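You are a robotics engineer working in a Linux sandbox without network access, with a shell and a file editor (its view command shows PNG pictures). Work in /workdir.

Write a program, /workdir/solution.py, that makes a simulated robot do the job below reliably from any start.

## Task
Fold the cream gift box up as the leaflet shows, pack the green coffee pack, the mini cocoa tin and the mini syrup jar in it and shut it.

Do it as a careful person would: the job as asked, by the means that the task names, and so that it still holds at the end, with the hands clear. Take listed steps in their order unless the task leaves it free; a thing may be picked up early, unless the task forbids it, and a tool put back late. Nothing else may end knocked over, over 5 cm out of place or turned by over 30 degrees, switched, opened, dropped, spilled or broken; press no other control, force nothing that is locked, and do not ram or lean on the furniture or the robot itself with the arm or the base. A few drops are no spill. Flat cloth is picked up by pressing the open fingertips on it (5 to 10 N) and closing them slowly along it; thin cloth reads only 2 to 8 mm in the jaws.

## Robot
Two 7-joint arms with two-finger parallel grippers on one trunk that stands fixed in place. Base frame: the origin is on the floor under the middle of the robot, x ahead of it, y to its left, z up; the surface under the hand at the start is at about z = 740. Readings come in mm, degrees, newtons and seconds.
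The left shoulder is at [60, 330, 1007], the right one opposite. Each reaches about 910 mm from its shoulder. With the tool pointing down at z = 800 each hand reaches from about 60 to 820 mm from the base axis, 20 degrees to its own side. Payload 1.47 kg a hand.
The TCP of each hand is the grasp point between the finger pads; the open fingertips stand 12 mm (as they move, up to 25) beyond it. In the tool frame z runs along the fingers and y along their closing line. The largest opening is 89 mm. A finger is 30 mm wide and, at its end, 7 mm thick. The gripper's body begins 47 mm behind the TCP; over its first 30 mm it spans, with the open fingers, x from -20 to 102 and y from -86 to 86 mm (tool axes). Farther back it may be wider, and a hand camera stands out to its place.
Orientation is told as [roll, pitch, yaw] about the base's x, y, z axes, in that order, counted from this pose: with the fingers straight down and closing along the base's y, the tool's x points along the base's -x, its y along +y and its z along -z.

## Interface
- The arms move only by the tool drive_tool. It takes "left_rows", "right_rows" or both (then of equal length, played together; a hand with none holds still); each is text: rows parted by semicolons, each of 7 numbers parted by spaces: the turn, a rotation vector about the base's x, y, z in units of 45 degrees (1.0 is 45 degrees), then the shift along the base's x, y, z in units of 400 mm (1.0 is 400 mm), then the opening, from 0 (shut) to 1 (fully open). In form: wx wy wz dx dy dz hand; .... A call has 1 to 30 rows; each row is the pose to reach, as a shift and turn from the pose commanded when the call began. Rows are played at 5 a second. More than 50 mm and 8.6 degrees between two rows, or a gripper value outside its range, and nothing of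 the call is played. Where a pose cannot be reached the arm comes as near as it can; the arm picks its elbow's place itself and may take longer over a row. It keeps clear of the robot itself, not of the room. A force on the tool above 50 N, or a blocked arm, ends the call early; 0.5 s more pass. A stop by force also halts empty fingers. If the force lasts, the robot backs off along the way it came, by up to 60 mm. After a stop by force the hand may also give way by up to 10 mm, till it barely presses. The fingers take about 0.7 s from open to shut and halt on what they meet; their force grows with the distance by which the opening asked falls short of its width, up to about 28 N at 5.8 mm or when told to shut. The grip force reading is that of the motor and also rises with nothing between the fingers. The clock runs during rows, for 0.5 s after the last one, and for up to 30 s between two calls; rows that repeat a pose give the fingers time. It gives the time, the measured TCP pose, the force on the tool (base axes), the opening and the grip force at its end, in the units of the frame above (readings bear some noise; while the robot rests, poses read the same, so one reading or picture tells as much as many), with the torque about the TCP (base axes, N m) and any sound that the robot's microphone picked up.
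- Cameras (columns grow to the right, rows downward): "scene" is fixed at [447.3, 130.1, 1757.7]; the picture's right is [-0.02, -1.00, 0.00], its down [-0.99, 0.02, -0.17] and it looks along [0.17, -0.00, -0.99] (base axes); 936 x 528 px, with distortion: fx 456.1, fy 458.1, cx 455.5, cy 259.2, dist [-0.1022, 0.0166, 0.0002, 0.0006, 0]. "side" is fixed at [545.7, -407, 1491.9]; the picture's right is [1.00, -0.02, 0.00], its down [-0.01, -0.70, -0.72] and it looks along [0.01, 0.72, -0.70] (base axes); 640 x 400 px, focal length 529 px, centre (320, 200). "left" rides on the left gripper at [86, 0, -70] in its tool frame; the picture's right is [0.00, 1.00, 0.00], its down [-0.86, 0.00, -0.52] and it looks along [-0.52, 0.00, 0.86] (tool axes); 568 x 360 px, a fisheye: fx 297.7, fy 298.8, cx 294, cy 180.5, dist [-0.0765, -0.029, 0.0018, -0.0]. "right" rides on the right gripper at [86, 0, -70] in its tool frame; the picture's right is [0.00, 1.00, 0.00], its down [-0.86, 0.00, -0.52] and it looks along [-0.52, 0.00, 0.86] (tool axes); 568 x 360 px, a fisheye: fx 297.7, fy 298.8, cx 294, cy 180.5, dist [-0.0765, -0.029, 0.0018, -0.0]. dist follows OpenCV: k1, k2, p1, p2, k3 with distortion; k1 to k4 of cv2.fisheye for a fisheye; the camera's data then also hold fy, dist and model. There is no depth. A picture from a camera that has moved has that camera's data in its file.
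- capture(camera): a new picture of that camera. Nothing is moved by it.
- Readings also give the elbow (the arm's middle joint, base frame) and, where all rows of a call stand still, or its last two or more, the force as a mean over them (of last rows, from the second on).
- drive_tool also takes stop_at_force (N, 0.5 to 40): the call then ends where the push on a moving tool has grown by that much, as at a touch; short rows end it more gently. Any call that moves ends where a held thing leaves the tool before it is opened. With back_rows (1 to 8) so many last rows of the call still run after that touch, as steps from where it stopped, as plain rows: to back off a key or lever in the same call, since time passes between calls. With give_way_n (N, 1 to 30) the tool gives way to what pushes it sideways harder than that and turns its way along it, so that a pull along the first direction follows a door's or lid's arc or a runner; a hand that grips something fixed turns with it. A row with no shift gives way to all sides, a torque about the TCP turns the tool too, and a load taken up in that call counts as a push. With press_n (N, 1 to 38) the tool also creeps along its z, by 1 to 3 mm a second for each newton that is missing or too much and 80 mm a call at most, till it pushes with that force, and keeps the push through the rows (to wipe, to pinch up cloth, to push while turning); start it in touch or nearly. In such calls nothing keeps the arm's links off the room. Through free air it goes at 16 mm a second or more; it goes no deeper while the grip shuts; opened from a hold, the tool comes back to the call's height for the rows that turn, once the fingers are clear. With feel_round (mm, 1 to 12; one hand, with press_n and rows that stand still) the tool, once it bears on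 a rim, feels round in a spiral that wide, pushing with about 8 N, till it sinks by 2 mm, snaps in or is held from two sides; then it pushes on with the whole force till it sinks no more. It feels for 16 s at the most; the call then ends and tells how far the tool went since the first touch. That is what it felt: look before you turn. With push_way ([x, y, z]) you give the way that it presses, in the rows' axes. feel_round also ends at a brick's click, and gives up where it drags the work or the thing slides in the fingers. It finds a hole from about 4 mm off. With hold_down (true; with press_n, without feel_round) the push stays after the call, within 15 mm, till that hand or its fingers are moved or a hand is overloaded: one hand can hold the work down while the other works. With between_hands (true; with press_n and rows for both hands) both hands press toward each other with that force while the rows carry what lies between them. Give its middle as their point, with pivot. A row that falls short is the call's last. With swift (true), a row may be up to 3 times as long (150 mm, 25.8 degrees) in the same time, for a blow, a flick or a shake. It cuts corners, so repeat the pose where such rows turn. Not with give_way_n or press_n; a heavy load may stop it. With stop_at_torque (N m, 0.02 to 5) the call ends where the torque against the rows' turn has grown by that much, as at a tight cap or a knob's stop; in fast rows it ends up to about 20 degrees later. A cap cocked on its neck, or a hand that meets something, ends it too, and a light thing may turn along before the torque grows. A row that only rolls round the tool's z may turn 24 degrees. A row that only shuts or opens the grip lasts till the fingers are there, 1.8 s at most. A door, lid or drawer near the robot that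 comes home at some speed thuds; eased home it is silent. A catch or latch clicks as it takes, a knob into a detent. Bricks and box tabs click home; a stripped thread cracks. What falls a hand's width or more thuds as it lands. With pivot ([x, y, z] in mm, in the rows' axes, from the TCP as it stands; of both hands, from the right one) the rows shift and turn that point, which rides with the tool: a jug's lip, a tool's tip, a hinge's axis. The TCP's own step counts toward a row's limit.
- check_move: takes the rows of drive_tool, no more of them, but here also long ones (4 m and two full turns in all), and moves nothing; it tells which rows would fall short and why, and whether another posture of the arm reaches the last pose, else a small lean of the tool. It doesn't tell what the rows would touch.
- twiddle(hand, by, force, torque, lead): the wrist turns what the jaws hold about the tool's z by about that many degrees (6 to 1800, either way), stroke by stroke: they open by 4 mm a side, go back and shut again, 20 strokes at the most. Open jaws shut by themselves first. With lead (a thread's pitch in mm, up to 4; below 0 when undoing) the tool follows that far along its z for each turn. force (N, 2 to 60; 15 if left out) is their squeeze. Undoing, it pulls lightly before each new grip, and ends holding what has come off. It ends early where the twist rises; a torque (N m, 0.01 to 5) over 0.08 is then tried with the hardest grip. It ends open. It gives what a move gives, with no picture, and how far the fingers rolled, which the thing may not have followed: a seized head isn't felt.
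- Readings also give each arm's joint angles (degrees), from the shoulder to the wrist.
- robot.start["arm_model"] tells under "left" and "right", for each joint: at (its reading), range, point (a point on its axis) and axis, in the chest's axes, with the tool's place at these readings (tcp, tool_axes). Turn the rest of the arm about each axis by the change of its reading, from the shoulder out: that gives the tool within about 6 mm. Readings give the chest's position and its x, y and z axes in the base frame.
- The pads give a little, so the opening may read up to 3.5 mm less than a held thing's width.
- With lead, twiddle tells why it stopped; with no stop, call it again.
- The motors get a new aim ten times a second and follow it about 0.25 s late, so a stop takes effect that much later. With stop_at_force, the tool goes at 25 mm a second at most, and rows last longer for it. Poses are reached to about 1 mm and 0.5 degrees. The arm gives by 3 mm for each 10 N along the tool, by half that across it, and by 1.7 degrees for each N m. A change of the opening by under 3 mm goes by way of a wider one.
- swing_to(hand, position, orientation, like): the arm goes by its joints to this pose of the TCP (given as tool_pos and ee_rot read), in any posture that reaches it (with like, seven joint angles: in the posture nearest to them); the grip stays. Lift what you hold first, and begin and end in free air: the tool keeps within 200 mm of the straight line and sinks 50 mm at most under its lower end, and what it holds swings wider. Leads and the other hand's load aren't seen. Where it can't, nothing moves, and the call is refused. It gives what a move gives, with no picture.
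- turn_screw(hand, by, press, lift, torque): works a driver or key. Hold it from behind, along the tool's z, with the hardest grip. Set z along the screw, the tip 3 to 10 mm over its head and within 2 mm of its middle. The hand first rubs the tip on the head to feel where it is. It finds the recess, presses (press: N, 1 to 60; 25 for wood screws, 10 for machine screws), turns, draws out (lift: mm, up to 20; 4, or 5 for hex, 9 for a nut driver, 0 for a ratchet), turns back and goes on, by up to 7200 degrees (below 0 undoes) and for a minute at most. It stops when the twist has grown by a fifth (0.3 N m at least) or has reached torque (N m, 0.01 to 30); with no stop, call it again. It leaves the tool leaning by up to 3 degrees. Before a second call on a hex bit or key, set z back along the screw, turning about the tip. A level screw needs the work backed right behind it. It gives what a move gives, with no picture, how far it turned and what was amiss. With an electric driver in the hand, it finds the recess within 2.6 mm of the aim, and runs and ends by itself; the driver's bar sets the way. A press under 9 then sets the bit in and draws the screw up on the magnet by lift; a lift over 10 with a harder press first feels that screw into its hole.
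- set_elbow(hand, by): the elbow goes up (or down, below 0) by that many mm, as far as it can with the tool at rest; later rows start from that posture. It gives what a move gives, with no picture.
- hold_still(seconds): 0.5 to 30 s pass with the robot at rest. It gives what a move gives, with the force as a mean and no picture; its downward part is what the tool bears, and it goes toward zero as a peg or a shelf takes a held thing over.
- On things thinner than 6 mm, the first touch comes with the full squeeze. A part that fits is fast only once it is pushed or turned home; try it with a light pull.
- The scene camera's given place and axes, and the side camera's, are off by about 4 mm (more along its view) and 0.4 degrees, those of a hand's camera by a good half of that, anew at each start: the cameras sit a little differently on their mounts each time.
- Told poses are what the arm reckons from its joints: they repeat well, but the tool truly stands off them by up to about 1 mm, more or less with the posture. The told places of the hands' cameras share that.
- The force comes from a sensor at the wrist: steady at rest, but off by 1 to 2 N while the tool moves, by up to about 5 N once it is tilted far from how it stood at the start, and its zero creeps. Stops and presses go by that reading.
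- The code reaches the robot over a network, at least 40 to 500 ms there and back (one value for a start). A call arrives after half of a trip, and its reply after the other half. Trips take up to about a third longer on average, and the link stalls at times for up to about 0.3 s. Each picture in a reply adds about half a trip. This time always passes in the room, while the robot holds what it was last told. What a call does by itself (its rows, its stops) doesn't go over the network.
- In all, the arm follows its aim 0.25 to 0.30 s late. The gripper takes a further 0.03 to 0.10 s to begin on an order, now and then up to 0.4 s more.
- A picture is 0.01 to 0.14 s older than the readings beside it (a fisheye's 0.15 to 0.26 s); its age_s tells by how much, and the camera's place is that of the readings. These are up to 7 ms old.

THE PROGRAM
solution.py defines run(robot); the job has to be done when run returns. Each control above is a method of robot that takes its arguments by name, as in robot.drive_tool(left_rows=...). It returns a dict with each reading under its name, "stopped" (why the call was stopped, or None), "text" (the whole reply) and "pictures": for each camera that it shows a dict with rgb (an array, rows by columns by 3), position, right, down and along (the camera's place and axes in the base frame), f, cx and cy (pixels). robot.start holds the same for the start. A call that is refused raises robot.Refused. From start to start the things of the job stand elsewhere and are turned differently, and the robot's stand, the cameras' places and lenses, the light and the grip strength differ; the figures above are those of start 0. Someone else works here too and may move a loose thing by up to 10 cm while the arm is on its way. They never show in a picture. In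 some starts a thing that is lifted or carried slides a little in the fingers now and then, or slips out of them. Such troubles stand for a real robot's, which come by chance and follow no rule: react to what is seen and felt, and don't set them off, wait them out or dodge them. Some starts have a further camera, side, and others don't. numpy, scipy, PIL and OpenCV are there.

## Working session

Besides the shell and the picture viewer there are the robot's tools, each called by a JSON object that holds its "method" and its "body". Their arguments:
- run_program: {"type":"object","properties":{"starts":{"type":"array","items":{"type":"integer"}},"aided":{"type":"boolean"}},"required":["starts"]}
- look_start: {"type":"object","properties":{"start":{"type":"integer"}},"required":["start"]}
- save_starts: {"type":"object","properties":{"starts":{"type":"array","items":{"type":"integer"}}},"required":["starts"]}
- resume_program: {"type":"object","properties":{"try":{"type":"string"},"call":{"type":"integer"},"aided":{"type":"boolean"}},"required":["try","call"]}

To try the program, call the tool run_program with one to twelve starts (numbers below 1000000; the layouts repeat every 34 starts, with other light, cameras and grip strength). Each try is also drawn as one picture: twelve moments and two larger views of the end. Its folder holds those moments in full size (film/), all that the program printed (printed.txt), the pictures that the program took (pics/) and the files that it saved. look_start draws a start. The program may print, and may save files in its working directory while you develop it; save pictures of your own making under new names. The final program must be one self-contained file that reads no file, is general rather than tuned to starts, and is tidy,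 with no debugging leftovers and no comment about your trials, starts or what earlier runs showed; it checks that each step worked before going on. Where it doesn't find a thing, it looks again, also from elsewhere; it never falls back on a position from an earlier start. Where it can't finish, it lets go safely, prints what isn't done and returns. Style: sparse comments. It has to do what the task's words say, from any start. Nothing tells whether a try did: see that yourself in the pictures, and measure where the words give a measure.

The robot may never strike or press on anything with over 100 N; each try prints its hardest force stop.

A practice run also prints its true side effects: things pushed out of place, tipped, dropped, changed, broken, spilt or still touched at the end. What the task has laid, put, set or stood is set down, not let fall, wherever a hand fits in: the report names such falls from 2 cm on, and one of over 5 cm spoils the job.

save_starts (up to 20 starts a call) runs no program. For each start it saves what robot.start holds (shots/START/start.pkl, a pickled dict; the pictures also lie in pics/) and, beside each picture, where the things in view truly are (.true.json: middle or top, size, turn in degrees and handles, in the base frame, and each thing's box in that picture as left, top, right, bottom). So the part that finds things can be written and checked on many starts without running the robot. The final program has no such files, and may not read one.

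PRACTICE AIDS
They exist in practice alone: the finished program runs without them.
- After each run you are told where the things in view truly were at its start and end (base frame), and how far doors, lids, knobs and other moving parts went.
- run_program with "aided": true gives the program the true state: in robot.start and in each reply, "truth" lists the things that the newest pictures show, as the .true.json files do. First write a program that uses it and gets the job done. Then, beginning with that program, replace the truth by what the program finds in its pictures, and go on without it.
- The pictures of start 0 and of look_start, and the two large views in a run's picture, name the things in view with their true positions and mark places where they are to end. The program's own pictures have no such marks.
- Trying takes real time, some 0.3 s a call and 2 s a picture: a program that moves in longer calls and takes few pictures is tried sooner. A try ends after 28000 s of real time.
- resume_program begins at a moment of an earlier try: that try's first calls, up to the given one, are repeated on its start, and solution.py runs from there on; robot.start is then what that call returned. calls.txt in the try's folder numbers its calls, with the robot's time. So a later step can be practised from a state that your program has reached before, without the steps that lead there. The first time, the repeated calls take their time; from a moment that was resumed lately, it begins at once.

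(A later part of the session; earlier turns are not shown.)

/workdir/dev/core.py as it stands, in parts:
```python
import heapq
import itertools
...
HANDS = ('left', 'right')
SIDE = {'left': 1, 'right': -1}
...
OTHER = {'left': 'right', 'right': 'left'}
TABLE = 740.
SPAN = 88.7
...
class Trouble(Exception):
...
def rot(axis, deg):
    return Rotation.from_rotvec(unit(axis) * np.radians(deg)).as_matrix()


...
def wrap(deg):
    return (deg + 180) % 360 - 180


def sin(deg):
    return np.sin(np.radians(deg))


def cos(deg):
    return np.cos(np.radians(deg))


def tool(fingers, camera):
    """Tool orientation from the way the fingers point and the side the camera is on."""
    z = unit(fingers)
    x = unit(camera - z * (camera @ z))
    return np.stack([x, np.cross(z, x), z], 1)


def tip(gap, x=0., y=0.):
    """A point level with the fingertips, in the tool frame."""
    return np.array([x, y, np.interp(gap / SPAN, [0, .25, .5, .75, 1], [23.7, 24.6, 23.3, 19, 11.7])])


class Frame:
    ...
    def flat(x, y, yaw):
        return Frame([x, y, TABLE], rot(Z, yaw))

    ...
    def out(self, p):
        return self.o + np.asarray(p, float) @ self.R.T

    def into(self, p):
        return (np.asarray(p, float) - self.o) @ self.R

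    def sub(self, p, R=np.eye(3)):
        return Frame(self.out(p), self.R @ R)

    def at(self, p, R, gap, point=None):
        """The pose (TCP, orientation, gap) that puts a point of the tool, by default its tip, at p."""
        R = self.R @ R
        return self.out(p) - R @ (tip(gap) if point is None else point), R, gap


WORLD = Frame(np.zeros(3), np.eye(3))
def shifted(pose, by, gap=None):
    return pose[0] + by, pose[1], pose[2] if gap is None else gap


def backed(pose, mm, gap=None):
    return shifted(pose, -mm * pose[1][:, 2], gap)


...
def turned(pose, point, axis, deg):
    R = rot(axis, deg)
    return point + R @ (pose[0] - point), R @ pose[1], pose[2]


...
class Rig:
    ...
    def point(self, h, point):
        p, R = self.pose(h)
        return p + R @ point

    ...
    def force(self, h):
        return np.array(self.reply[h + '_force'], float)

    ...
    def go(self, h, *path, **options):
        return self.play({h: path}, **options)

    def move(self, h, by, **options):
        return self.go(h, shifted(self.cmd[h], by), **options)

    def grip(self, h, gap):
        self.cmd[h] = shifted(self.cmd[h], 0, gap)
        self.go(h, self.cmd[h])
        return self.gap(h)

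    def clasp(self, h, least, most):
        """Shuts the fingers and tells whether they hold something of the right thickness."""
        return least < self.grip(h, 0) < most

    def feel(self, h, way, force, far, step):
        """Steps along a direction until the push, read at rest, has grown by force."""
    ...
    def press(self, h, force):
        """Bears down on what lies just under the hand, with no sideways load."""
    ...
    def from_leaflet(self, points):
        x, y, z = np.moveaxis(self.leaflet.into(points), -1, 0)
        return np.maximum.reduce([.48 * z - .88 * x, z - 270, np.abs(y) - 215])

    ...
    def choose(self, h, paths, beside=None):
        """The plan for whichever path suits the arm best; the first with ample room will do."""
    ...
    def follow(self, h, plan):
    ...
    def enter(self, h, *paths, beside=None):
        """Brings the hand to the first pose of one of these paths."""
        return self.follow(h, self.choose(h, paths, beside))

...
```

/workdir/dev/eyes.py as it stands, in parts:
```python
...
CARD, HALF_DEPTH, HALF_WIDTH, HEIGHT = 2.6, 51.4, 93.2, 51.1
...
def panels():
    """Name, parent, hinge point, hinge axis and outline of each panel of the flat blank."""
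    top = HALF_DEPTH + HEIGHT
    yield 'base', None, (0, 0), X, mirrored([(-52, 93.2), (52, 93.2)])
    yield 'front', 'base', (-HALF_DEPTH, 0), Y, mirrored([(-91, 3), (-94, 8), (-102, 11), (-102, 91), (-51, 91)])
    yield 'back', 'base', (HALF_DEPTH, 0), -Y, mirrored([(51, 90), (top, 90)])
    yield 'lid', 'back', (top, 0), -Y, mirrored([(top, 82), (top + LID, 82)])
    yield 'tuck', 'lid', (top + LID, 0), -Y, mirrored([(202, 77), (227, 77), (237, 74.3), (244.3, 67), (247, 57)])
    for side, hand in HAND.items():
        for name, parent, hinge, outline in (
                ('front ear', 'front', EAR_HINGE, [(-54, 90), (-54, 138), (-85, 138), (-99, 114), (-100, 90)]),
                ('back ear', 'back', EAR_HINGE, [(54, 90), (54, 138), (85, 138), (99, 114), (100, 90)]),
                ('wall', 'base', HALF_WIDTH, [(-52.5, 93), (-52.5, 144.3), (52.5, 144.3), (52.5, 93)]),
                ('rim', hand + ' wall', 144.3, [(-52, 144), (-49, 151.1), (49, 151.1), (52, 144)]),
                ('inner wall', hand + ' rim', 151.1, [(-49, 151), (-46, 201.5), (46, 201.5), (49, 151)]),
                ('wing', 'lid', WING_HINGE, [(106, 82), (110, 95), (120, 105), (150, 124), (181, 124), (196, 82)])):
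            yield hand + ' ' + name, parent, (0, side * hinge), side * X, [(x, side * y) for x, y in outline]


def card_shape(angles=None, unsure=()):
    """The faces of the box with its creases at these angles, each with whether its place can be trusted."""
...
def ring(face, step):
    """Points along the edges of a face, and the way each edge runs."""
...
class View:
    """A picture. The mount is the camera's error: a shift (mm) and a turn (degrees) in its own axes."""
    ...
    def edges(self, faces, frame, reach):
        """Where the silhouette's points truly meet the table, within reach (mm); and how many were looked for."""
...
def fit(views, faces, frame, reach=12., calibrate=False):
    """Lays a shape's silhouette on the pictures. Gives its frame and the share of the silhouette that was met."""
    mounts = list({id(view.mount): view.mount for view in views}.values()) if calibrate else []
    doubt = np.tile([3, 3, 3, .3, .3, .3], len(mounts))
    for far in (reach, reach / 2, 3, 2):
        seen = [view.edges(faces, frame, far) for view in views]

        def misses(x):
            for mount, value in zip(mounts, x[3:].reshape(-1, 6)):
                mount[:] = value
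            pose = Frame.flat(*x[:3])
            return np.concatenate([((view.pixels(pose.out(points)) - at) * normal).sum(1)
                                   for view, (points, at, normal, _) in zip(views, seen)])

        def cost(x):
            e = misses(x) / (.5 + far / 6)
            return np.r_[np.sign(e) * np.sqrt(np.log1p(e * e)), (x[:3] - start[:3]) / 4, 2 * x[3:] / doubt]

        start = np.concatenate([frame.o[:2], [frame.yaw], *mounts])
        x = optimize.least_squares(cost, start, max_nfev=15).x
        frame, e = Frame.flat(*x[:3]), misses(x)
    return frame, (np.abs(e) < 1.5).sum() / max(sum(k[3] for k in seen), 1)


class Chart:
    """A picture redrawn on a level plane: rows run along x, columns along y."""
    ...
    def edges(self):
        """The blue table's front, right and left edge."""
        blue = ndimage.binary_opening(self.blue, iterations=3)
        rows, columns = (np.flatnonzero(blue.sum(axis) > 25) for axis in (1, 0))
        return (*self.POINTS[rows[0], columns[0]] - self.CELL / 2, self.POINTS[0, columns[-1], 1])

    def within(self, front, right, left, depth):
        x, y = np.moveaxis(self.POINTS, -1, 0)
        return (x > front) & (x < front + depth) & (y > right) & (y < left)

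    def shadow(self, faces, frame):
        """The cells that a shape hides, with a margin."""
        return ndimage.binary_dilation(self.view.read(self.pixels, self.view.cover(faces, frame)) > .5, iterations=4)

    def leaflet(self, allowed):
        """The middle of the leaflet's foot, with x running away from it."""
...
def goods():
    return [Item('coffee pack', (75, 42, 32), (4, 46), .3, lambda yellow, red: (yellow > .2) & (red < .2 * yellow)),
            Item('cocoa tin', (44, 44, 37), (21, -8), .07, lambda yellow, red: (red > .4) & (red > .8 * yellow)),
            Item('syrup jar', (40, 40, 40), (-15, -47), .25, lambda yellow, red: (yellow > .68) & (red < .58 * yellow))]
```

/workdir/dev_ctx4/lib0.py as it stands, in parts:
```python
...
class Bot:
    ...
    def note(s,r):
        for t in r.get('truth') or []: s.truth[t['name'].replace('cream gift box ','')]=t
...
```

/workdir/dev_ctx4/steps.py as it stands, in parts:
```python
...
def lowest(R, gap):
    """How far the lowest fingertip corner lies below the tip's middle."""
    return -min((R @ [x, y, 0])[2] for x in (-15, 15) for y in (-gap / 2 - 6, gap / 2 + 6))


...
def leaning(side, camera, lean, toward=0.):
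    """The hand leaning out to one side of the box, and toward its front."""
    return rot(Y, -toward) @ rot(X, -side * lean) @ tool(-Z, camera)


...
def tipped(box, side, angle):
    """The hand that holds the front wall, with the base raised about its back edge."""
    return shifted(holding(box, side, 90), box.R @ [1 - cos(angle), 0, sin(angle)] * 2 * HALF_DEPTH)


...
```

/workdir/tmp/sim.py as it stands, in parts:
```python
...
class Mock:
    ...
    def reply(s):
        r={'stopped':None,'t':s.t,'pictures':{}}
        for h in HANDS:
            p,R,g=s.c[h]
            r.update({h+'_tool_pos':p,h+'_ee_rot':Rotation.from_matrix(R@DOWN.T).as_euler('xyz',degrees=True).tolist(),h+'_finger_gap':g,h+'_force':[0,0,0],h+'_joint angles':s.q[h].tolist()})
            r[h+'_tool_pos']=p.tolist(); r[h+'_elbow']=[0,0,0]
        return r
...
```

```bash
cd /workdir; wc -l dev/*.py; grep -E "^(rise|over|down|shut|free|relax|   !)" runs/033_start0/log.txt | cut -c1-190 | sed -n 4,50p; grep -E "^(touch|press|off)" runs/035_start0/log.txt | cut -c1-200 | head -8
```

```text
  424 dev/core.py
  239 dev/eyes.py
  173 dev/lib0.py
   49 dev/shim.py
  363 dev/steps.py
 1248 total
relax c3 t207 F[ 1.4 -2.1  5.7] gap3.2 F=91 Lfe=85 Lbe=75 Lo=29 Rfe=91 Rbe=91 Ro=36 box[464, -16, 742] 0 t0
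   ! call 6  {'taken': ''}
free c6 t210 F[ 0.1 -1.8  6.6] gap3.2 F=91 B=86 Lfe=85 Lbe~75 Lo~29 Rfe=90 Rbe=90 Ro=36 box[463, -15, 741] 0 t0
rise c10 t217 F[-0.5 -0.3  0.4] gap0.0 F=91 B=86 Lfe~85 Lbe~75 Lo=29 Rfe=90 Rbe=90 Ro=36 box[463, -14, 741] 0 t0
rise c11 t218 F[-0.8  0.   0.1] gap0.0 F=91 B=86 Lfe~85 Lbe~75 Lo=31 Lt=2 Li=2 Rfe=90 Rbe=90 Ro=36 box[463, -14, 741] 0 t0
rise c12 t219 F[-0.2  0.1 -0.2] gap0.0 F=91 B~86 Lfe=87 Lbe~75 Lo=46 Lt=2 Li=2 Rfe=90 Rbe=90 Ro=36 box[463, -14, 742] 0 t0
rise c13 t220 F[-0.4  0.   0. ] gap0.0 F~91 B~86 Lfe=88 Lbe~75 Lo=60 Lt=2 Li=2 Rfe=90 Rbe=90 Ro=36 box[463, -14, 742] 0 t0
rise c14 t221 F[-0.2  0.3  0.1] gap0.0 F~91 B~86 Lfe=88 Lbe~75 Lo=75 Lt=3 Li=3 Rfe=90 Rbe=90 Ro=36 box[463, -14, 742] 0 t0
rise c15 t222 F[-0.6  0.5  0.2] gap0.0 F~91 B~86 Lfe=89 Lbe=89 Lo=88 Lt=4 Li=4 Rfe=90 Rbe=90 Ro=36 box[462, -14, 742] 0 t0
   ! call 16  {'taken': ''}
over c17 t223 F[0.1 2.2 0.1] gap9.6 F~91 B~86 Lfe=90 Lbe=90 Lo=90 Lt=13 Li=11 Rfe=90 Rbe=90 Ro=36 box[462, -14, 742] 0 t1
over c18 t224 F[-0.3  1.4  1.8] gap19.7 F~91 B~86 Lfe=90 Lbe=90 Lo=90 Lt=31 Li=13 Rfe=90 Rbe=90 Ro=36 box[462, -15, 741] 0 t0
over c19 t225 F[ 0.1 -0.5  2.7] gap28.7 F~91 B~86 Lfe=90 Lbe=90 Lo=90 Lt=53 Li=13 Rfe=90 Rbe=90 Ro=36 box[462, -15, 741] 0 t0
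over c20 t226 F[-0.8 -0.3  1.9] gap35.7 F~91 B~86 Lfe=89 Lbe=89 Lo=88 Lt=76 Li=12 Rfe=90 Rbe=90 Ro=36 box[462, -15, 741] 0 t0
over c21 t227 F[-0.5 -0.3  1.8] gap35.7 F~91 B~86 Lfe=89 Lbe=89 Lo=88 Lt=84 Li=11 Rfe=90 Rbe=90 Ro=36 box[462, -15, 741] 0 t0
down c22 t228 F[-1.7 -0.8  2.9] gap36.0 F~91 B~86 Lfe=89 Lbe=89 Lo=88 Lt=98 Li=16 Rfe=90 Rbe=90 Ro=36 box[462, -15, 741] 0 t0
down c23 t229 F[-0.1 -0.8  2.6] gap36.0 F~91 B~86 Lfe=89 Lbe=90 Lo=88 Lt=98 Li=36 Rfe=90 Rbe=90 Ro=36 box[462, -15, 741] 0 t0
down c24 t230 F[ 0.2 -1.4  1.5] gap36.0 F~91 B~86 Lfe=89 Lbe=90 Lo=88 Lt=98 Li=48 Rfe=90 Rbe=90 Ro=35 box[462, -14, 741] 0 t0
   ! call 25  {'taken': ''}
   ! call 26  {'taken': ''}
shut c27 t231 F[ 0.2 -2.6 -0.2] gap28.1 F~91 B~86 Lfe=89 Lbe=90 Lo=89 Lt=98 Li=54 Rfe=90 Rbe=90 Ro=35 box[462, -14, 741] 0 t0
shut c28 t232 F[ 0.1 -0.4 -0.2] gap22.9 F~91 B~86 Lfe=89 Lbe=89 Lo=89 Lt=97 Li=62 Rfe=90 Rbe=90 Ro=35 box[462, -14, 742] 0 t0
shut c29 t234 F[-0.7  2.5  2.4] gap15.7 F~91 B~86 Lfe=89 Lbe=89 Lo=89 Lt=76 Li=95 Rfe=90 Rbe=90 Ro=34 box[462, -14, 741] 0 t0
shut c30 t236 F[-0.2  3.5  1.6] gap9.9 F~91 B~86 Lfe=90 Lbe=90 Lo=90 Lt=79 Li=100 Rfe=90 Rbe=90 Ro=34 box[462, -15, 741] 0 t0
   ! call 31  {'heard': 'click'}
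shut c31 t242 F[-0.6  3.4  2. ] gap9.6 F~91 B~86 Lfe=90 Lbe=90 Lo=90 Lt=80 Li=100 Rfe=90 Rbe=90 Ro=34 box[462, -15, 741] 0 t0
   ! call 32  {'taken': ''}
   ! call 35  {'taken': ''}
free c35 t245 F[ 0.8 -0.1  2.7] gap9.6 F=82 B~86 Lfe=89 Lbe=89 Lo=90 Lt=80 Li=100 Rfe=77 Rbe=77 Ro~21 box[463, -17, 741] 0 t0
rise c39 t253 F[-0.4 -0.1  0.7] gap0.0 F=82 B=86 Lfe=89 Lbe=89 Lo=90 Lt=80 Li=100 Rfe~77 Rbe~77 Ro=29 box[463, -17, 741] 0 t0
rise c40 t254 F[-0.2  0.   0. ] gap0.0 F=82 B=86 Lfe=89 Lbe=89 Lo=90 Lt=80 Li=100 Rfe~77 Rbe~77 Ro=32 box[463, -17, 741] 0 t0
rise c41 t255 F[-0.4 -0.3  0.6] gap0.0 F=82 B~86 Lfe=89 Lbe=89 Lo=90 Lt=80 Li=100 Rfe=79 Rbe~77 Ro=46 Rt=2 Ri=2 box[463, -17, 742] 0 t0
rise c42 t256 F[-0.2 -0.9  0.3] gap0.0 F~82 B~86 Lfe=89 Lbe=89 Lo=90 Lt=80 Li=100 Rfe=83 Rbe~77 Ro=60 Rt=2 Ri=2 box[463, -17, 741] 0 t0
rise c43 t257 F[-0.4 -0.1  0.6] gap0.0 F~82 B~86 Lfe=89 Lbe=89 Lo=90 Lt=80 Li=100 Rfe=86 Rbe~77 Ro=74 Rt=3 Ri=3 box[463, -17, 741] 0 t0
rise c44 t258 F[-0.5 -0.4  0. ] gap0.0 F~82 B~86 Lfe=89 Lbe=89 Lo=90 Lt=80 Li=100 Rfe=89 Rbe~77 Ro=87 Rt=4 Ri=4 box[463, -17, 742] 0 t0
   ! call 45  {'taken': ''}
over c46 t259 F[-0.2 -2.   0.1] gap9.9 F~82 B~86 Lfe=90 Lbe=90 Lo=90 Lt=80 Li=100 Rfe=90 Rbe~77 Ro=90 Rt=13 Ri=10 box[462, -17, 743] 0 t1
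over c47 t260 F[ 0.2 -1.   1.7] gap20.3 F~82 B~86 Lfe=90 Lbe=90 Lo=90 Lt=80 Li=100 Rfe=90 Rbe=90 Ro=90 Rt=28 Ri=13 box[462, -16, 741] 0 t0
over c48 t261 F[-0.4 -0.4  2.6] gap27.5 F~82 B~86 Lfe=89 Lbe=90 Lo=90 Lt=80 Li=100 Rfe=90 Rbe=90 Ro=90 Rt=55 Ri=12 box[462, -16, 741] 0 t0
over c49 t262 F[-1.2  0.7  2.7] gap36.0 F~82 B~86 Lfe=89 Lbe=89 Lo=90 Lt=80 Li=100 Rfe=90 Rbe=90 Ro=90 Rt=77 Ri=10 box[462, -17, 741] 0 t0
over c50 t263 F[-0.7  0.4  2.8] gap36.0 F~82 B~86 Lfe=89 Lbe=89 Lo=90 Lt=80 Li=100 Rfe=90 Rbe=90 Ro=90 Rt=83 Ri=12 box[462, -17, 741] 0 t0
down c51 t264 F[-1.9  1.   2.7] gap36.0 F~82 B~86 Lfe=89 Lbe=89 Lo=90 Lt=80 Li=100 Rfe=90 Rbe=90 Ro=90 Rt=87 Ri=35 box[463, -17, 741] 0 t0
down c52 t265 F[-0.3  1.2  2.8] gap36.0 F~82 B~86 Lfe=89 Lbe=89 Lo=90 Lt=80 Li=100 Rfe=89 Rbe=89 Ro=90 Rt=88 Ri=50 box[463, -17, 741] 0 t0
down c53 t266 F[-1.1  1.2  1.6] gap36.0 F~82 B~86 Lfe=89 Lbe=89 Lo=90 Lt=80 Li=100 Rfe=89 Rbe=89 Ro=90 Rt=88 Ri=62 box[463, -17, 741] 0 t0
   ! call 54  {'taken': ''}
   ! call 55  {'taken': ''}
shut c56 t267 F[-0.7  2.   0.6] gap28.4 F~82 B~86 Lfe=89 Lbe=89 Lo=90 Lt=80 Li=100 Rfe=89 Rbe=89 Ro=89 Rt=88 Ri=67 box[463, -18, 741] 0 t0
touch [ -4.  -88.6  57.2] c5 t298 F[-2.6 -1.2  7.3] gap0.0 Lfe=89 Lbe=89 Lo=89 Lt=81 Li=98 Rfe=90 Ro=90 Rt=80 Ri=99 box[463, -16, 741] 0 t0
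press [ -4.1 -88.4  57. ] c6 t299 F[-4.5 -1.9 13.1] gap0.0 Lfe=89 Lbe=89 Lo=89 Lt=81 Li=98 Rfe=91 Ro=90 Rt=80 Ri=99 box[463, -15, 741] 0 t0
press [ -4.  -88.3  56.8] c7 t299 F[-5.2 -2.9 15.8] gap0.0 Lfe=89 Lbe=89 Lo=89 Lt=81 Li=98 Rfe=91 Ro=90 Rt=82 Ri=98 box[463, -15, 741] 0 t0
press [ -4.1 -88.2  56.3] c8 t300 F[-6.8 -4.3 21.1] gap0.0 Lfe=89 Lbe=89 Lo=89 Lt=81 Li=98 Rfe=91 Ro=90 Rt=84 Ri=96 box[463, -15, 741] 0 t0
press [ -4.  -87.9  56. ] c9 t301 F[-8.6 -6.  26.6] gap0.0 Lfe=89 Lbe=89 Lo=89 Lt=81 Li=98 Rfe=91 Ro=91 Rt=86 Ri=93 box[464, -15, 741] 0 t0
press [ -3.9 -87.8  55.8] c10 t302 F[-10.2  -6.4  31.8] gap0.0 Lfe=89 Lbe=89 Lo=89 Lt=81 Li=98 Rfe=91 Ro=91 Rt=88 Ri=92 box[464, -15, 741] 0 t0
off c11 t303 F[-0.6  0.5  0.5] gap0.0 Lfe=89 Lbe=89 Lo=89 Lt=81 Li=98 Rfe=89 Ro=90 Rt=88 Ri=92 box[463, -15, 741] 0 t0
touch [-3.8 89.1 55.8] c16 t308 F[-0.9  0.1  3.5] gap0.0 F=83 Lfe=89 Lbe=89 Lo=90 Lt=81 Li=98 Rfe=89 Ro~90 Rt=88 Ri~92 box[463, -15, 741] 0 t0
```

```bash
cd /workdir
rm dev/steps.py dev/lib0.py; cat > dev/site.py <<'E'


FLAT = card_shape()
ERECT = {'front': 84, 'back': 85, 'front ear': 90, 'back ear': 90, 'wall': 90, 'rim': 88, 'inner wall': 92}
LOOSE = ('lid', 'tuck', 'wing')


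def park(rig, h):
    y = min(300, rig.wall - 190) if h == 'left' else -380
    rig.enter(h, *[[WORLD.at([330, y, TABLE + 260], tool(-Z, camera), 40)] for camera in (-Y, X, Y)])


def let_go(rig, h, gap=24, far=80):
    rig.grip(h, gap)
    rig.go(h, backed(rig.cmd[h], far), step=30)


class Site:
    """What is known of the table and the things on it."""

    def __init__(self, rig):
        self.rig, self.items = rig, goods()
        self.mounts = {camera: np.zeros(6) for camera in ('scene', 'left')}
        self.box, self.faces, self.edges = None, FLAT, None

    def look(self, camera):
        return View(self.rig.robot.capture(camera=camera)['pictures'][camera], self.mounts[camera])

    def look_from(self, point, sides, height=250):
        """A picture by the left hand of a point on the table, from the first of these sides that suits the arm."""
        paths = [[WORLD.at([*point[:2], TABLE + height] + .3 * height * side, tool(-Z, side), SPAN)] for side in sides]
        plan = self.rig.enter('left', *paths)
        return self.look('left'), plan.number

    def read_room(self, view):
        chart = Chart(view)
        front, right, left = self.edges = chart.edges()
        self.rig.wall = left
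        if self.box:
            far = chart.within(front + 250, right + 10, left - 10, 330)
            self.rig.leaflet = chart.leaflet(far & ~chart.shadow(self.faces, self.box))

    def search(self, view, yaws):
        chart = Chart(view)
        front, right, left = self.edges
        near = self.box.o[:2] if self.box else np.array([front + 170, right + 240])
        return fit([view], self.faces, chart.search(self.faces, near, yaws, chart.within(front - 30, right - 30, left, 450)))

    def survey(self):
        """Finds the table, the leaflet and the blank, and learns the cameras' errors from the blank's outline."""
        rig = self.rig
        self.read_room(View(rig.reply['pictures']['scene'], self.mounts['scene']))
        rig.wall -= 10
        park(rig, 'right')
        for attempt in range(4):
            for mount in self.mounts.values():
                mount[:] = 0
            scene = self.look('scene')
            self.box, share = self.search(scene, range(0, 360, 5))
            self.read_room(scene)
            rig.wall -= 10
            if share < .4:
                park(rig, 'left')
                continue
            self.spot_items(scene)
            sides, views = [-X, -Y, X, Y], []
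            for _ in range(2):
                view, k = self.look_from(self.box.out([50, 0, 0]), sides)
                views.append(view)
                sides = [sides[k - 2], sides[k - 1], sides[k - 3]] if len(sides) == 4 else sides
            box, share = fit(views, FLAT, self.box, 24)
            box, share = fit(views + [scene], FLAT, box, 24, calibrate=True)
            shares = [fit([view], FLAT, box, 3)[1] for view in views + [scene]]
            note(rig, 'survey %s %s %s' % (np.array(shares) * 100, self.mounts['scene'], self.mounts['left']))
            if min(shares) > .3:
                self.box = box
                self.read_room(scene)
                for view in [scene] + views:
                    self.spot_items(view)
                return
        raise Trouble('the flat box was not found')

    def spot_items(self, view):
        for item in self.items:
            if not item.packed:
                self.spot(item, view)

    def spot(self, item, view):
        """Looks for an item on the table in one picture, and notes its place if it is there."""
        high, low = Chart(view, item.size[2] - 4), Chart(view)
        near = high.spot(item, high.within(*self.edges, 520) & ~high.shadow(self.faces, self.box))
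        if near is None:
            return False
        yaws = [0] if item.round else range(0, 180, 10)
        frame = low.search(item.faces, near, yaws, np.linalg.norm(low.POINTS - near, axis=2) < 25)
        frame, share = fit([view], item.faces, frame, 6)
        note(self.rig, 'spot %s %s %.0f %.2f' % (item.name, frame.o[:2], frame.yaw, share))
        if share > .4:
            item.frame = frame
        return share > .4

    def shape(self, angles, unsure=()):
        self.faces = card_shape(angles, unsure)
        corners = np.concatenate([face for face, _ in self.faces])
        low, tall = corners[corners[:, 2] < 60], corners[corners[:, 2] > 60]
        self.bounds = [(part.min(0), part.max(0)) for part in (low, tall) if len(part)]
        self.place(self.box)

    def place(self, box):
        self.box = box
        self.rig.solids = [(box, *bounds) for bounds in self.bounds]

    def locate(self, free=()):
        """Finds the box again, and tells by how much (mm) it has moved. Free hands may be moved for a better view."""
        for attempt in range(3):
            scene = self.look('scene')
            views = [scene, self.look('left')]
            box, share = fit(views, self.faces, self.box, 8)
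            other, other_share = fit(views, self.faces, self.search(scene, self.box.yaw + np.arange(-60, 61, 5))[0], 8)
            if other_share > share + .08:
                box, share = other, other_share
            note(self.rig, 'locate %s %.1f share %.2f/%.2f' % (box.o[:2], box.yaw, share, other_share))
            if share > .3 or not free:
                break
            if 'right' in free:
                park(self.rig, 'right')
            if 'left' in free:
                self.look_from(self.box.o, [rot(Z, 120 * attempt + a) @ Y for a in (45, 90, 0)], 300)
        if share < .15:
            if free:
                raise Trouble('the box was lost from sight')
            return 0.
        moved = np.linalg.norm(box.o - self.box.o) + 2 * abs(wrap(box.yaw - self.box.yaw))
        self.place(box)
        return moved

    def clearance(self, points):
        """How far points at the table's height are from the wall, the robot, the leaflet and the items."""
        gaps = [self.rig.wall - points[..., 1], points[..., 0] - 190]
        gaps += [self.rig.from_leaflet(points)] if self.rig.leaflet else []
        gaps += [np.linalg.norm((points - item.frame.o)[..., :2], axis=-1) - item.radius
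                 for item in self.items if item.frame and not item.packed]
        return np.min(gaps, 0)
E
cat > dev/opening.py <<'E'


def lowest(R, gap):
    """How far the lowest fingertip corner lies below the tip's middle."""
    return -min((R @ [x, y, 0])[2] for x in (-15, 15) for y in (-gap / 2 - 6, gap / 2 + 6))


def leaning(side, camera, lean, toward=0.):
    """The hand leaning out to one side of the box, and toward its front."""
    return rot(Y, -toward) @ rot(X, -side * lean) @ tool(-Z, camera)


def pin_path(box, x, y, R):
    pin = box.at([x, y, CARD + 4 + lowest(R, 0)], R, 0)
    return [backed(pin, 60), pin]


class Lift:
    """Gets the fingers' narrow sides under the edge of the front wall, which lies flat, and raises it.

    One finger drags the edge up by friction; the other stays low and then takes it over."""
    GAP = 26

    def __init__(self, box, y, camera, lean):
        self.edge, self.camera, self.lean, self.level = box.sub([-HALF_DEPTH - HEIGHT, y, 0]), camera, lean, 0.

    def pose(self, finger, x, z=0., lean=0., yaw=0., roll=0.):
        R = rot(Y, -lean) @ rot(Z, yaw) @ rot(X, roll) @ tool(-Z, self.camera * X)
        y = finger * (self.GAP / 2 + 3)
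        corner = tip(self.GAP, 15 * self.camera, -y * self.camera)
        floor = lowest(R, self.GAP) + (R @ (corner - tip(self.GAP)))[2]
        return self.edge.at([x, y, self.level + max(z, floor)], R, self.GAP, corner)

    def low(self, x, z=0.):
        return self.pose(1, x, z, yaw=-4, roll=-.7)

    def swap(self, x):
        return [self.pose(1, x + .5 * k / 3, yaw=-4, roll=7.5 * k / 3) for k in (1, 2, 3)] + [
            self.pose(1, x + .5, roll=7.5), self.pose(-1, x + .5, yaw=6, roll=7.5)]

    def arc(self, x):
        path = []
        for a in (7, 10, 14, 19, 25, 32, 40, 50, 60, 70, 80, 85):
            lean = np.interp(a, [4, 25, 60, 90], [0, self.lean, self.lean, 10])
            under, fade = np.interp(a, [10, 30, 60], [3, 5, 12]), max(0, 1 - a / 40)
            path.append(self.pose(-1, x * (.4 + .6 * fade) + HEIGHT * (1 - cos(a)) + under * sin(lean),
                                  HEIGHT * sin(a) - under * cos(lean), lean, 6 * fade, 7.5 * fade))
        return path + [self.pose(-1, 10, 45, 15), self.pose(-1, -15, 70, 15)]

    def path(self):
        return [self.low(20, 45), self.low(-7)] + self.arc(5)[1::3]

    def sound(self, rig, h):
        """Takes the table's level from the top of the card, since the edge may overhang the table."""
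        rig.go(h, self.low(20, 45), self.low(20, CARD + 3), step=25)
        start = rig.cmd[h][0][2]
        touch = rig.feel(h, -Z, 1.5, 7, .8)
        if touch is None:
            raise Trouble('the front wall was not felt')
        self.level = 3 - start + rig.cmd[h][0][2] + touch / 3 + .4
        note(rig, 'level %.1f' % self.level, h)

    def run(self, rig, h, push):
        rig.go(h, self.low(20, 8), self.low(-7, 8), self.low(-7, 3), self.low(-7), step=12)
        rest = rig.force(h)
        for x in np.arange(-1, 20, 1.5):
            rig.go(h, self.low(x), step=2.5)
            f = self.edge.R.T @ (rig.force(h) - rest)
            if -f[0] - .4 * max(f[2], 0) > push:
                note(rig, 'edge at %.1f' % x, h)
                rig.go(h, *self.swap(x), turn=3)
                rig.go(h, *self.arc(x + .5), step=9, turn=5)
                return True
        rig.go(h, self.low(x, 45))
        return False


def plan_lift(site):
    """Which hand lifts the front wall and how, and how the other pins the base meanwhile."""
    rig, box, best = site.rig, site.box, None
    hands = sorted(HANDS, key=lambda h: -SIDE[h] * (-box.R[1, 0] - .3))
    for h, lean, camera in itertools.product(hands, (25, 14), (-1, 1)):
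        away = box.R.T @ (SIDE[OTHER[h]] * Y - .4 * X)
        y = -36 if away[1] > 0 else 36
        lift = Lift(box, y, camera, lean)
        if site.clearance(lift.edge.out([[-20, -12, 0], [-20, 12, 0]])).min() < 22:
            lift = Lift(box, -y, camera, lean)
        plan = rig.choose(h, [lift.path()])
        if plan.least < (best[0] if best else 0):
            continue
        ways = sorted((-90, -60, -30, 0, 30, 60, 90), key=lambda a: -(rot(Z, a) @ X) @ away)
        pins = [pin_path(box, 10, 10 * sin(a), rot(Z, a) @ rot(Y, 35) @ tool(-Z, side)) for a in ways[:4] for side in (X, -Y, Y)]
        pin = rig.choose(OTHER[h], pins, plan)
        least = min(plan.least, pin.least) - (lean < 25) * 8
        if not best or least > best[0]:
            best = least, h, lift, plan, pin.path
        if least > 18:
            break
    return best if best and best[0] > 4 else None


def draw_nearer(site):
    """Pushes a blank whose front wall faces away, and is out of reach, toward the robot by that wall's edge."""
    rig, box = site.rig, site.box
    slide = np.clip((box.o[0] - site.edges[0] - 120) / max(-box.R[0, 0], .3), 0, 130)
    while slide > 20 and site.clearance(box.out(OUTLINE + slide * X)).min() < 10:
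        slide -= 10
    if slide <= 20:
        raise Trouble('neither hand can get at the front wall')

    def path(camera, lean):
        R = rot(Y, lean) @ tool(-Z, camera * X)
        return [box.at([-HALF_DEPTH - HEIGHT - 29, 0, lowest(R, 60) + z], R, 60) for z in (50, 4)]

    options = [(h, rig.choose(h, [path(camera, lean) for lean in (10, 20) for camera in (1, -1)])) for h in HANDS]
    h, plan = max(options, key=lambda option: option[1].score)
    rig.go(h, *rig.follow(h, plan).path, step=25)
    touch = rig.feel(h, -Z, 1.5, 9, .8)
    if touch is None:
        raise Trouble('the table was not felt')
    rig.move(h, Z * (touch / 3 + .3))
    rig.move(h, box.R @ X * (slide + 14), step=10)
    rig.move(h, box.R @ [-10, 0, 60])
    site.place(box.sub(slide * X))
    park(rig, h)


def raise_front(site):
    rig = site.rig
    for attempt in range(6):
        choice = plan_lift(site)
        if not choice:
            draw_nearer(site)
            site.locate(HANDS)
            continue
        _, h, lift, plan, pin = choice
        other = OTHER[h]
        rig.follow(h, plan)
        rig.enter(other, pin, beside=plan)
        done, box = False, site.box
        if site.locate() < 15:
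            rig.go(other, pin[-1], step=25)
            rig.press(other, 30)
            if site.locate() < 15:
                lift.edge = site.box.sub(box.into(lift.edge.o))
                lift.sound(rig, h)
                done = lift.run(rig, h, 7) or lift.run(rig, h, 5)
                note(rig, 'lifted', h)
            rig.go(other, backed(rig.cmd[other], 15), step=5)
            rig.go(other, backed(rig.cmd[other], 80))
        for hand in (other, h):
            park(rig, hand)
        if done:
            return site.shape({'front': 45}, ('front', 'front ear'))
        site.locate(HANDS)
    raise Trouble('the front wall could not be raised')


OUTLINE = np.concatenate([ring(face, 30)[0] for face, sure in card_shape(unsure=('front', 'front ear', 'base', 'rim'))[::2] if sure])


def home_of(site):
    """Where the box is folded: near the table's front right corner, square to the robot."""
    front, right, _ = site.edges
    spots = [Frame.flat(x, right + y, 0) for x in np.arange(front + 60, front + 200, 10) for y in (135, 120, 105)]
    reach = np.r_[OUTLINE, [[u, 235, 0] for u in (-75, -20, 35, 95)]]
    return max(spots, key=lambda spot: 4 * min(site.clearance(spot.out(reach)).min(), 25) + .5 * spot.o[1]
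               - abs(spot.o[0] - np.clip(front + 100, 420, 520)))


def route(site, goal, turn):
    """Frames along which the blank slides clear of other things to a goal, and the least clearance on the way."""
    start, cell, turns = site.box, 14., max(1, round(abs(turn) / 5))
    front, right, _ = site.edges
    outlines = [OUTLINE @ rot(Z, goal.yaw - turn * k / turns).T for k in range(turns + 1)]
    scale = np.array([cell, cell, 2.5 * abs(turn) / turns])

    @functools.cache
    def room(node):
        middle = goal.o + [cell * node[0], cell * node[1], 0]
        return min(site.clearance(middle + outlines[node[2]]).min(), middle[0] - front - 20, middle[1] - right - 20)

    first = (*np.round((start.o - goal.o)[:2] / cell).astype(int), turns)
    heap, came = [(0, 0, first, None)], {}
    while (0, 0, 0) not in came:
        _, cost, node, before = heapq.heappop(heap)
        if node in came:
            continue
        came[node] = before
        for step in itertools.product((-1, 0, 1), (-1, 0, 1), (0, -1)):
            to = tuple(a + b for a, b in zip(node, step))
            if to not in came and to[2] >= 0:
                total = cost + np.linalg.norm(scale * step) + .15 * np.clip(25 - room(to), 0, 40) ** 2
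                heapq.heappush(heap, (total + 1.3 * np.linalg.norm(scale * to), total, to, node))
    nodes = [(0, 0, 0)]
    while came[nodes[-1]]:
        nodes.append(came[nodes[-1]])
    smooth = ndimage.uniform_filter1d(np.array(nodes[::-1], float), 3, axis=0)[2:-1:2]
    frames = [Frame.flat(*goal.o[:2] + cell * node[:2], goal.yaw - turn * node[2] / turns) for node in smooth]
    return frames + [goal], min(map(room, nodes[:max(len(nodes) - 3, 1)]))


def front_grip(box, y, camera, gap=0., out=0.):
    """Fingers astride the front wall where it stands upright."""
    return box.at([-HALF_DEPTH - out, y, CARD / 2 + 13], tool(-Z, camera * Y), gap)


def leaned(box, grip, angle):
    """The hand that holds the front wall, with that wall at an angle."""
    return turned(grip, box.out([-HALF_DEPTH, 0, CARD / 2]), box.R @ Y, angle - 90)


def tipped(box, grip, angle):
    """The hand that holds the front wall, with the base raised about its back edge."""
    return shifted(grip, box.R @ [1 - cos(angle), 0, sin(angle)] * 2 * HALF_DEPTH)


def plan_carry(site, home):
    """A hand, its grip and the frames through which it takes the blank: all the way home if it can."""
    rig, box = site.rig, site.box
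    turn = wrap(home.yaw - box.yaw)
    routes = [route(site, home, t) for t in [turn] + [turn - 360 * np.sign(turn)] * (abs(turn) > 140)]
    routes.sort(key=lambda found: -min(found[1], 15))
    options = []
    for part in (1, .6, .3):
        for (frames, room), (h, y, camera) in itertools.product(routes, (
                ('right', -60, -1), ('right', 60, 1), ('left', 60, 1), ('left', -60, -1), ('right', -60, 1), ('left', 60, -1))):
            frames = frames[:max(1, round(part * len(frames)))]
            astride = front_grip(box, y, camera, 56, 24)
            path = [shifted(astride, 70 * Z), astride] + [front_grip(frame, y, camera) for frame in [box] + frames]
            last = (h, y, camera) == ('right', -60, -1) and frames[-1] is home
            if last:
                path += [tipped(home, path[-1], 90), path[-1], leaned(home, path[-1], 45)]
            elif len(routes[0][0]) < 3:
                continue
            plan = rig.choose(h, [path])
            options.append((min(plan.least, 15) + min(room, 10) + 10 * part + 3 * last, h, y, camera, frames, plan, last))
            if plan.least > 15 and room > 5:
                return options[-1][1:]
    return max(options, key=lambda option: option[0])[1:]


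def bring_home(site):
    """Takes the blank by its front wall to where it is folded. The right hand ends holding that wall upright."""
    rig, misses = site.rig, 0
    for attempt in range(8):
        site.locate(HANDS)
        site.spot_items(site.look('scene'))
        box, home = site.box, home_of(site)
        h, y, camera, frames, plan, last = plan_carry(site, home)
        rig.follow(h, plan)
        if site.locate() > 8:
            continue
        box = site.box
        rig.go(h, front_grip(box, y, camera, 56, 24), step=25)
        rig.go(h, *[front_grip(box, y, camera, gap, out) for gap, out in ((30, 11), (8, 0))], step=5)
        held = rig.clasp(h, 1.2, 5)
        note(rig, 'pinch', h)
        if held:
            rig.go(h, *[front_grip(frame, y, camera) for frame in frames], step=15, turn=5)
            site.place(frames[-1])
            site.shape({'front': 90}, ('front', 'front ear'))
            if last and rig.clasp(h, 1.2, 5):
                site.look_from(site.box.out([60, 150, 0]), [X, rot(Z, 45) @ X, Y, -Y], 200)
                if site.locate() < 20:
                    return
        rig.go(h, front_grip(site.box, y, camera, 56, 24), step=6)
        rig.move(h, 80 * Z)
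        park(rig, h)
        site.shape({'front': 45}, ('front', 'front ear'))
        misses = 0 if held else misses + 1
        if misses:
            site.shape({})
            site.locate(HANDS)
            raise_front(site)
    raise Trouble('the box could not be brought to a place for folding')
E
sed -i 's/^import heapq/import functools\nimport heapq/' dev/core.py
```

```text
(no output)
```

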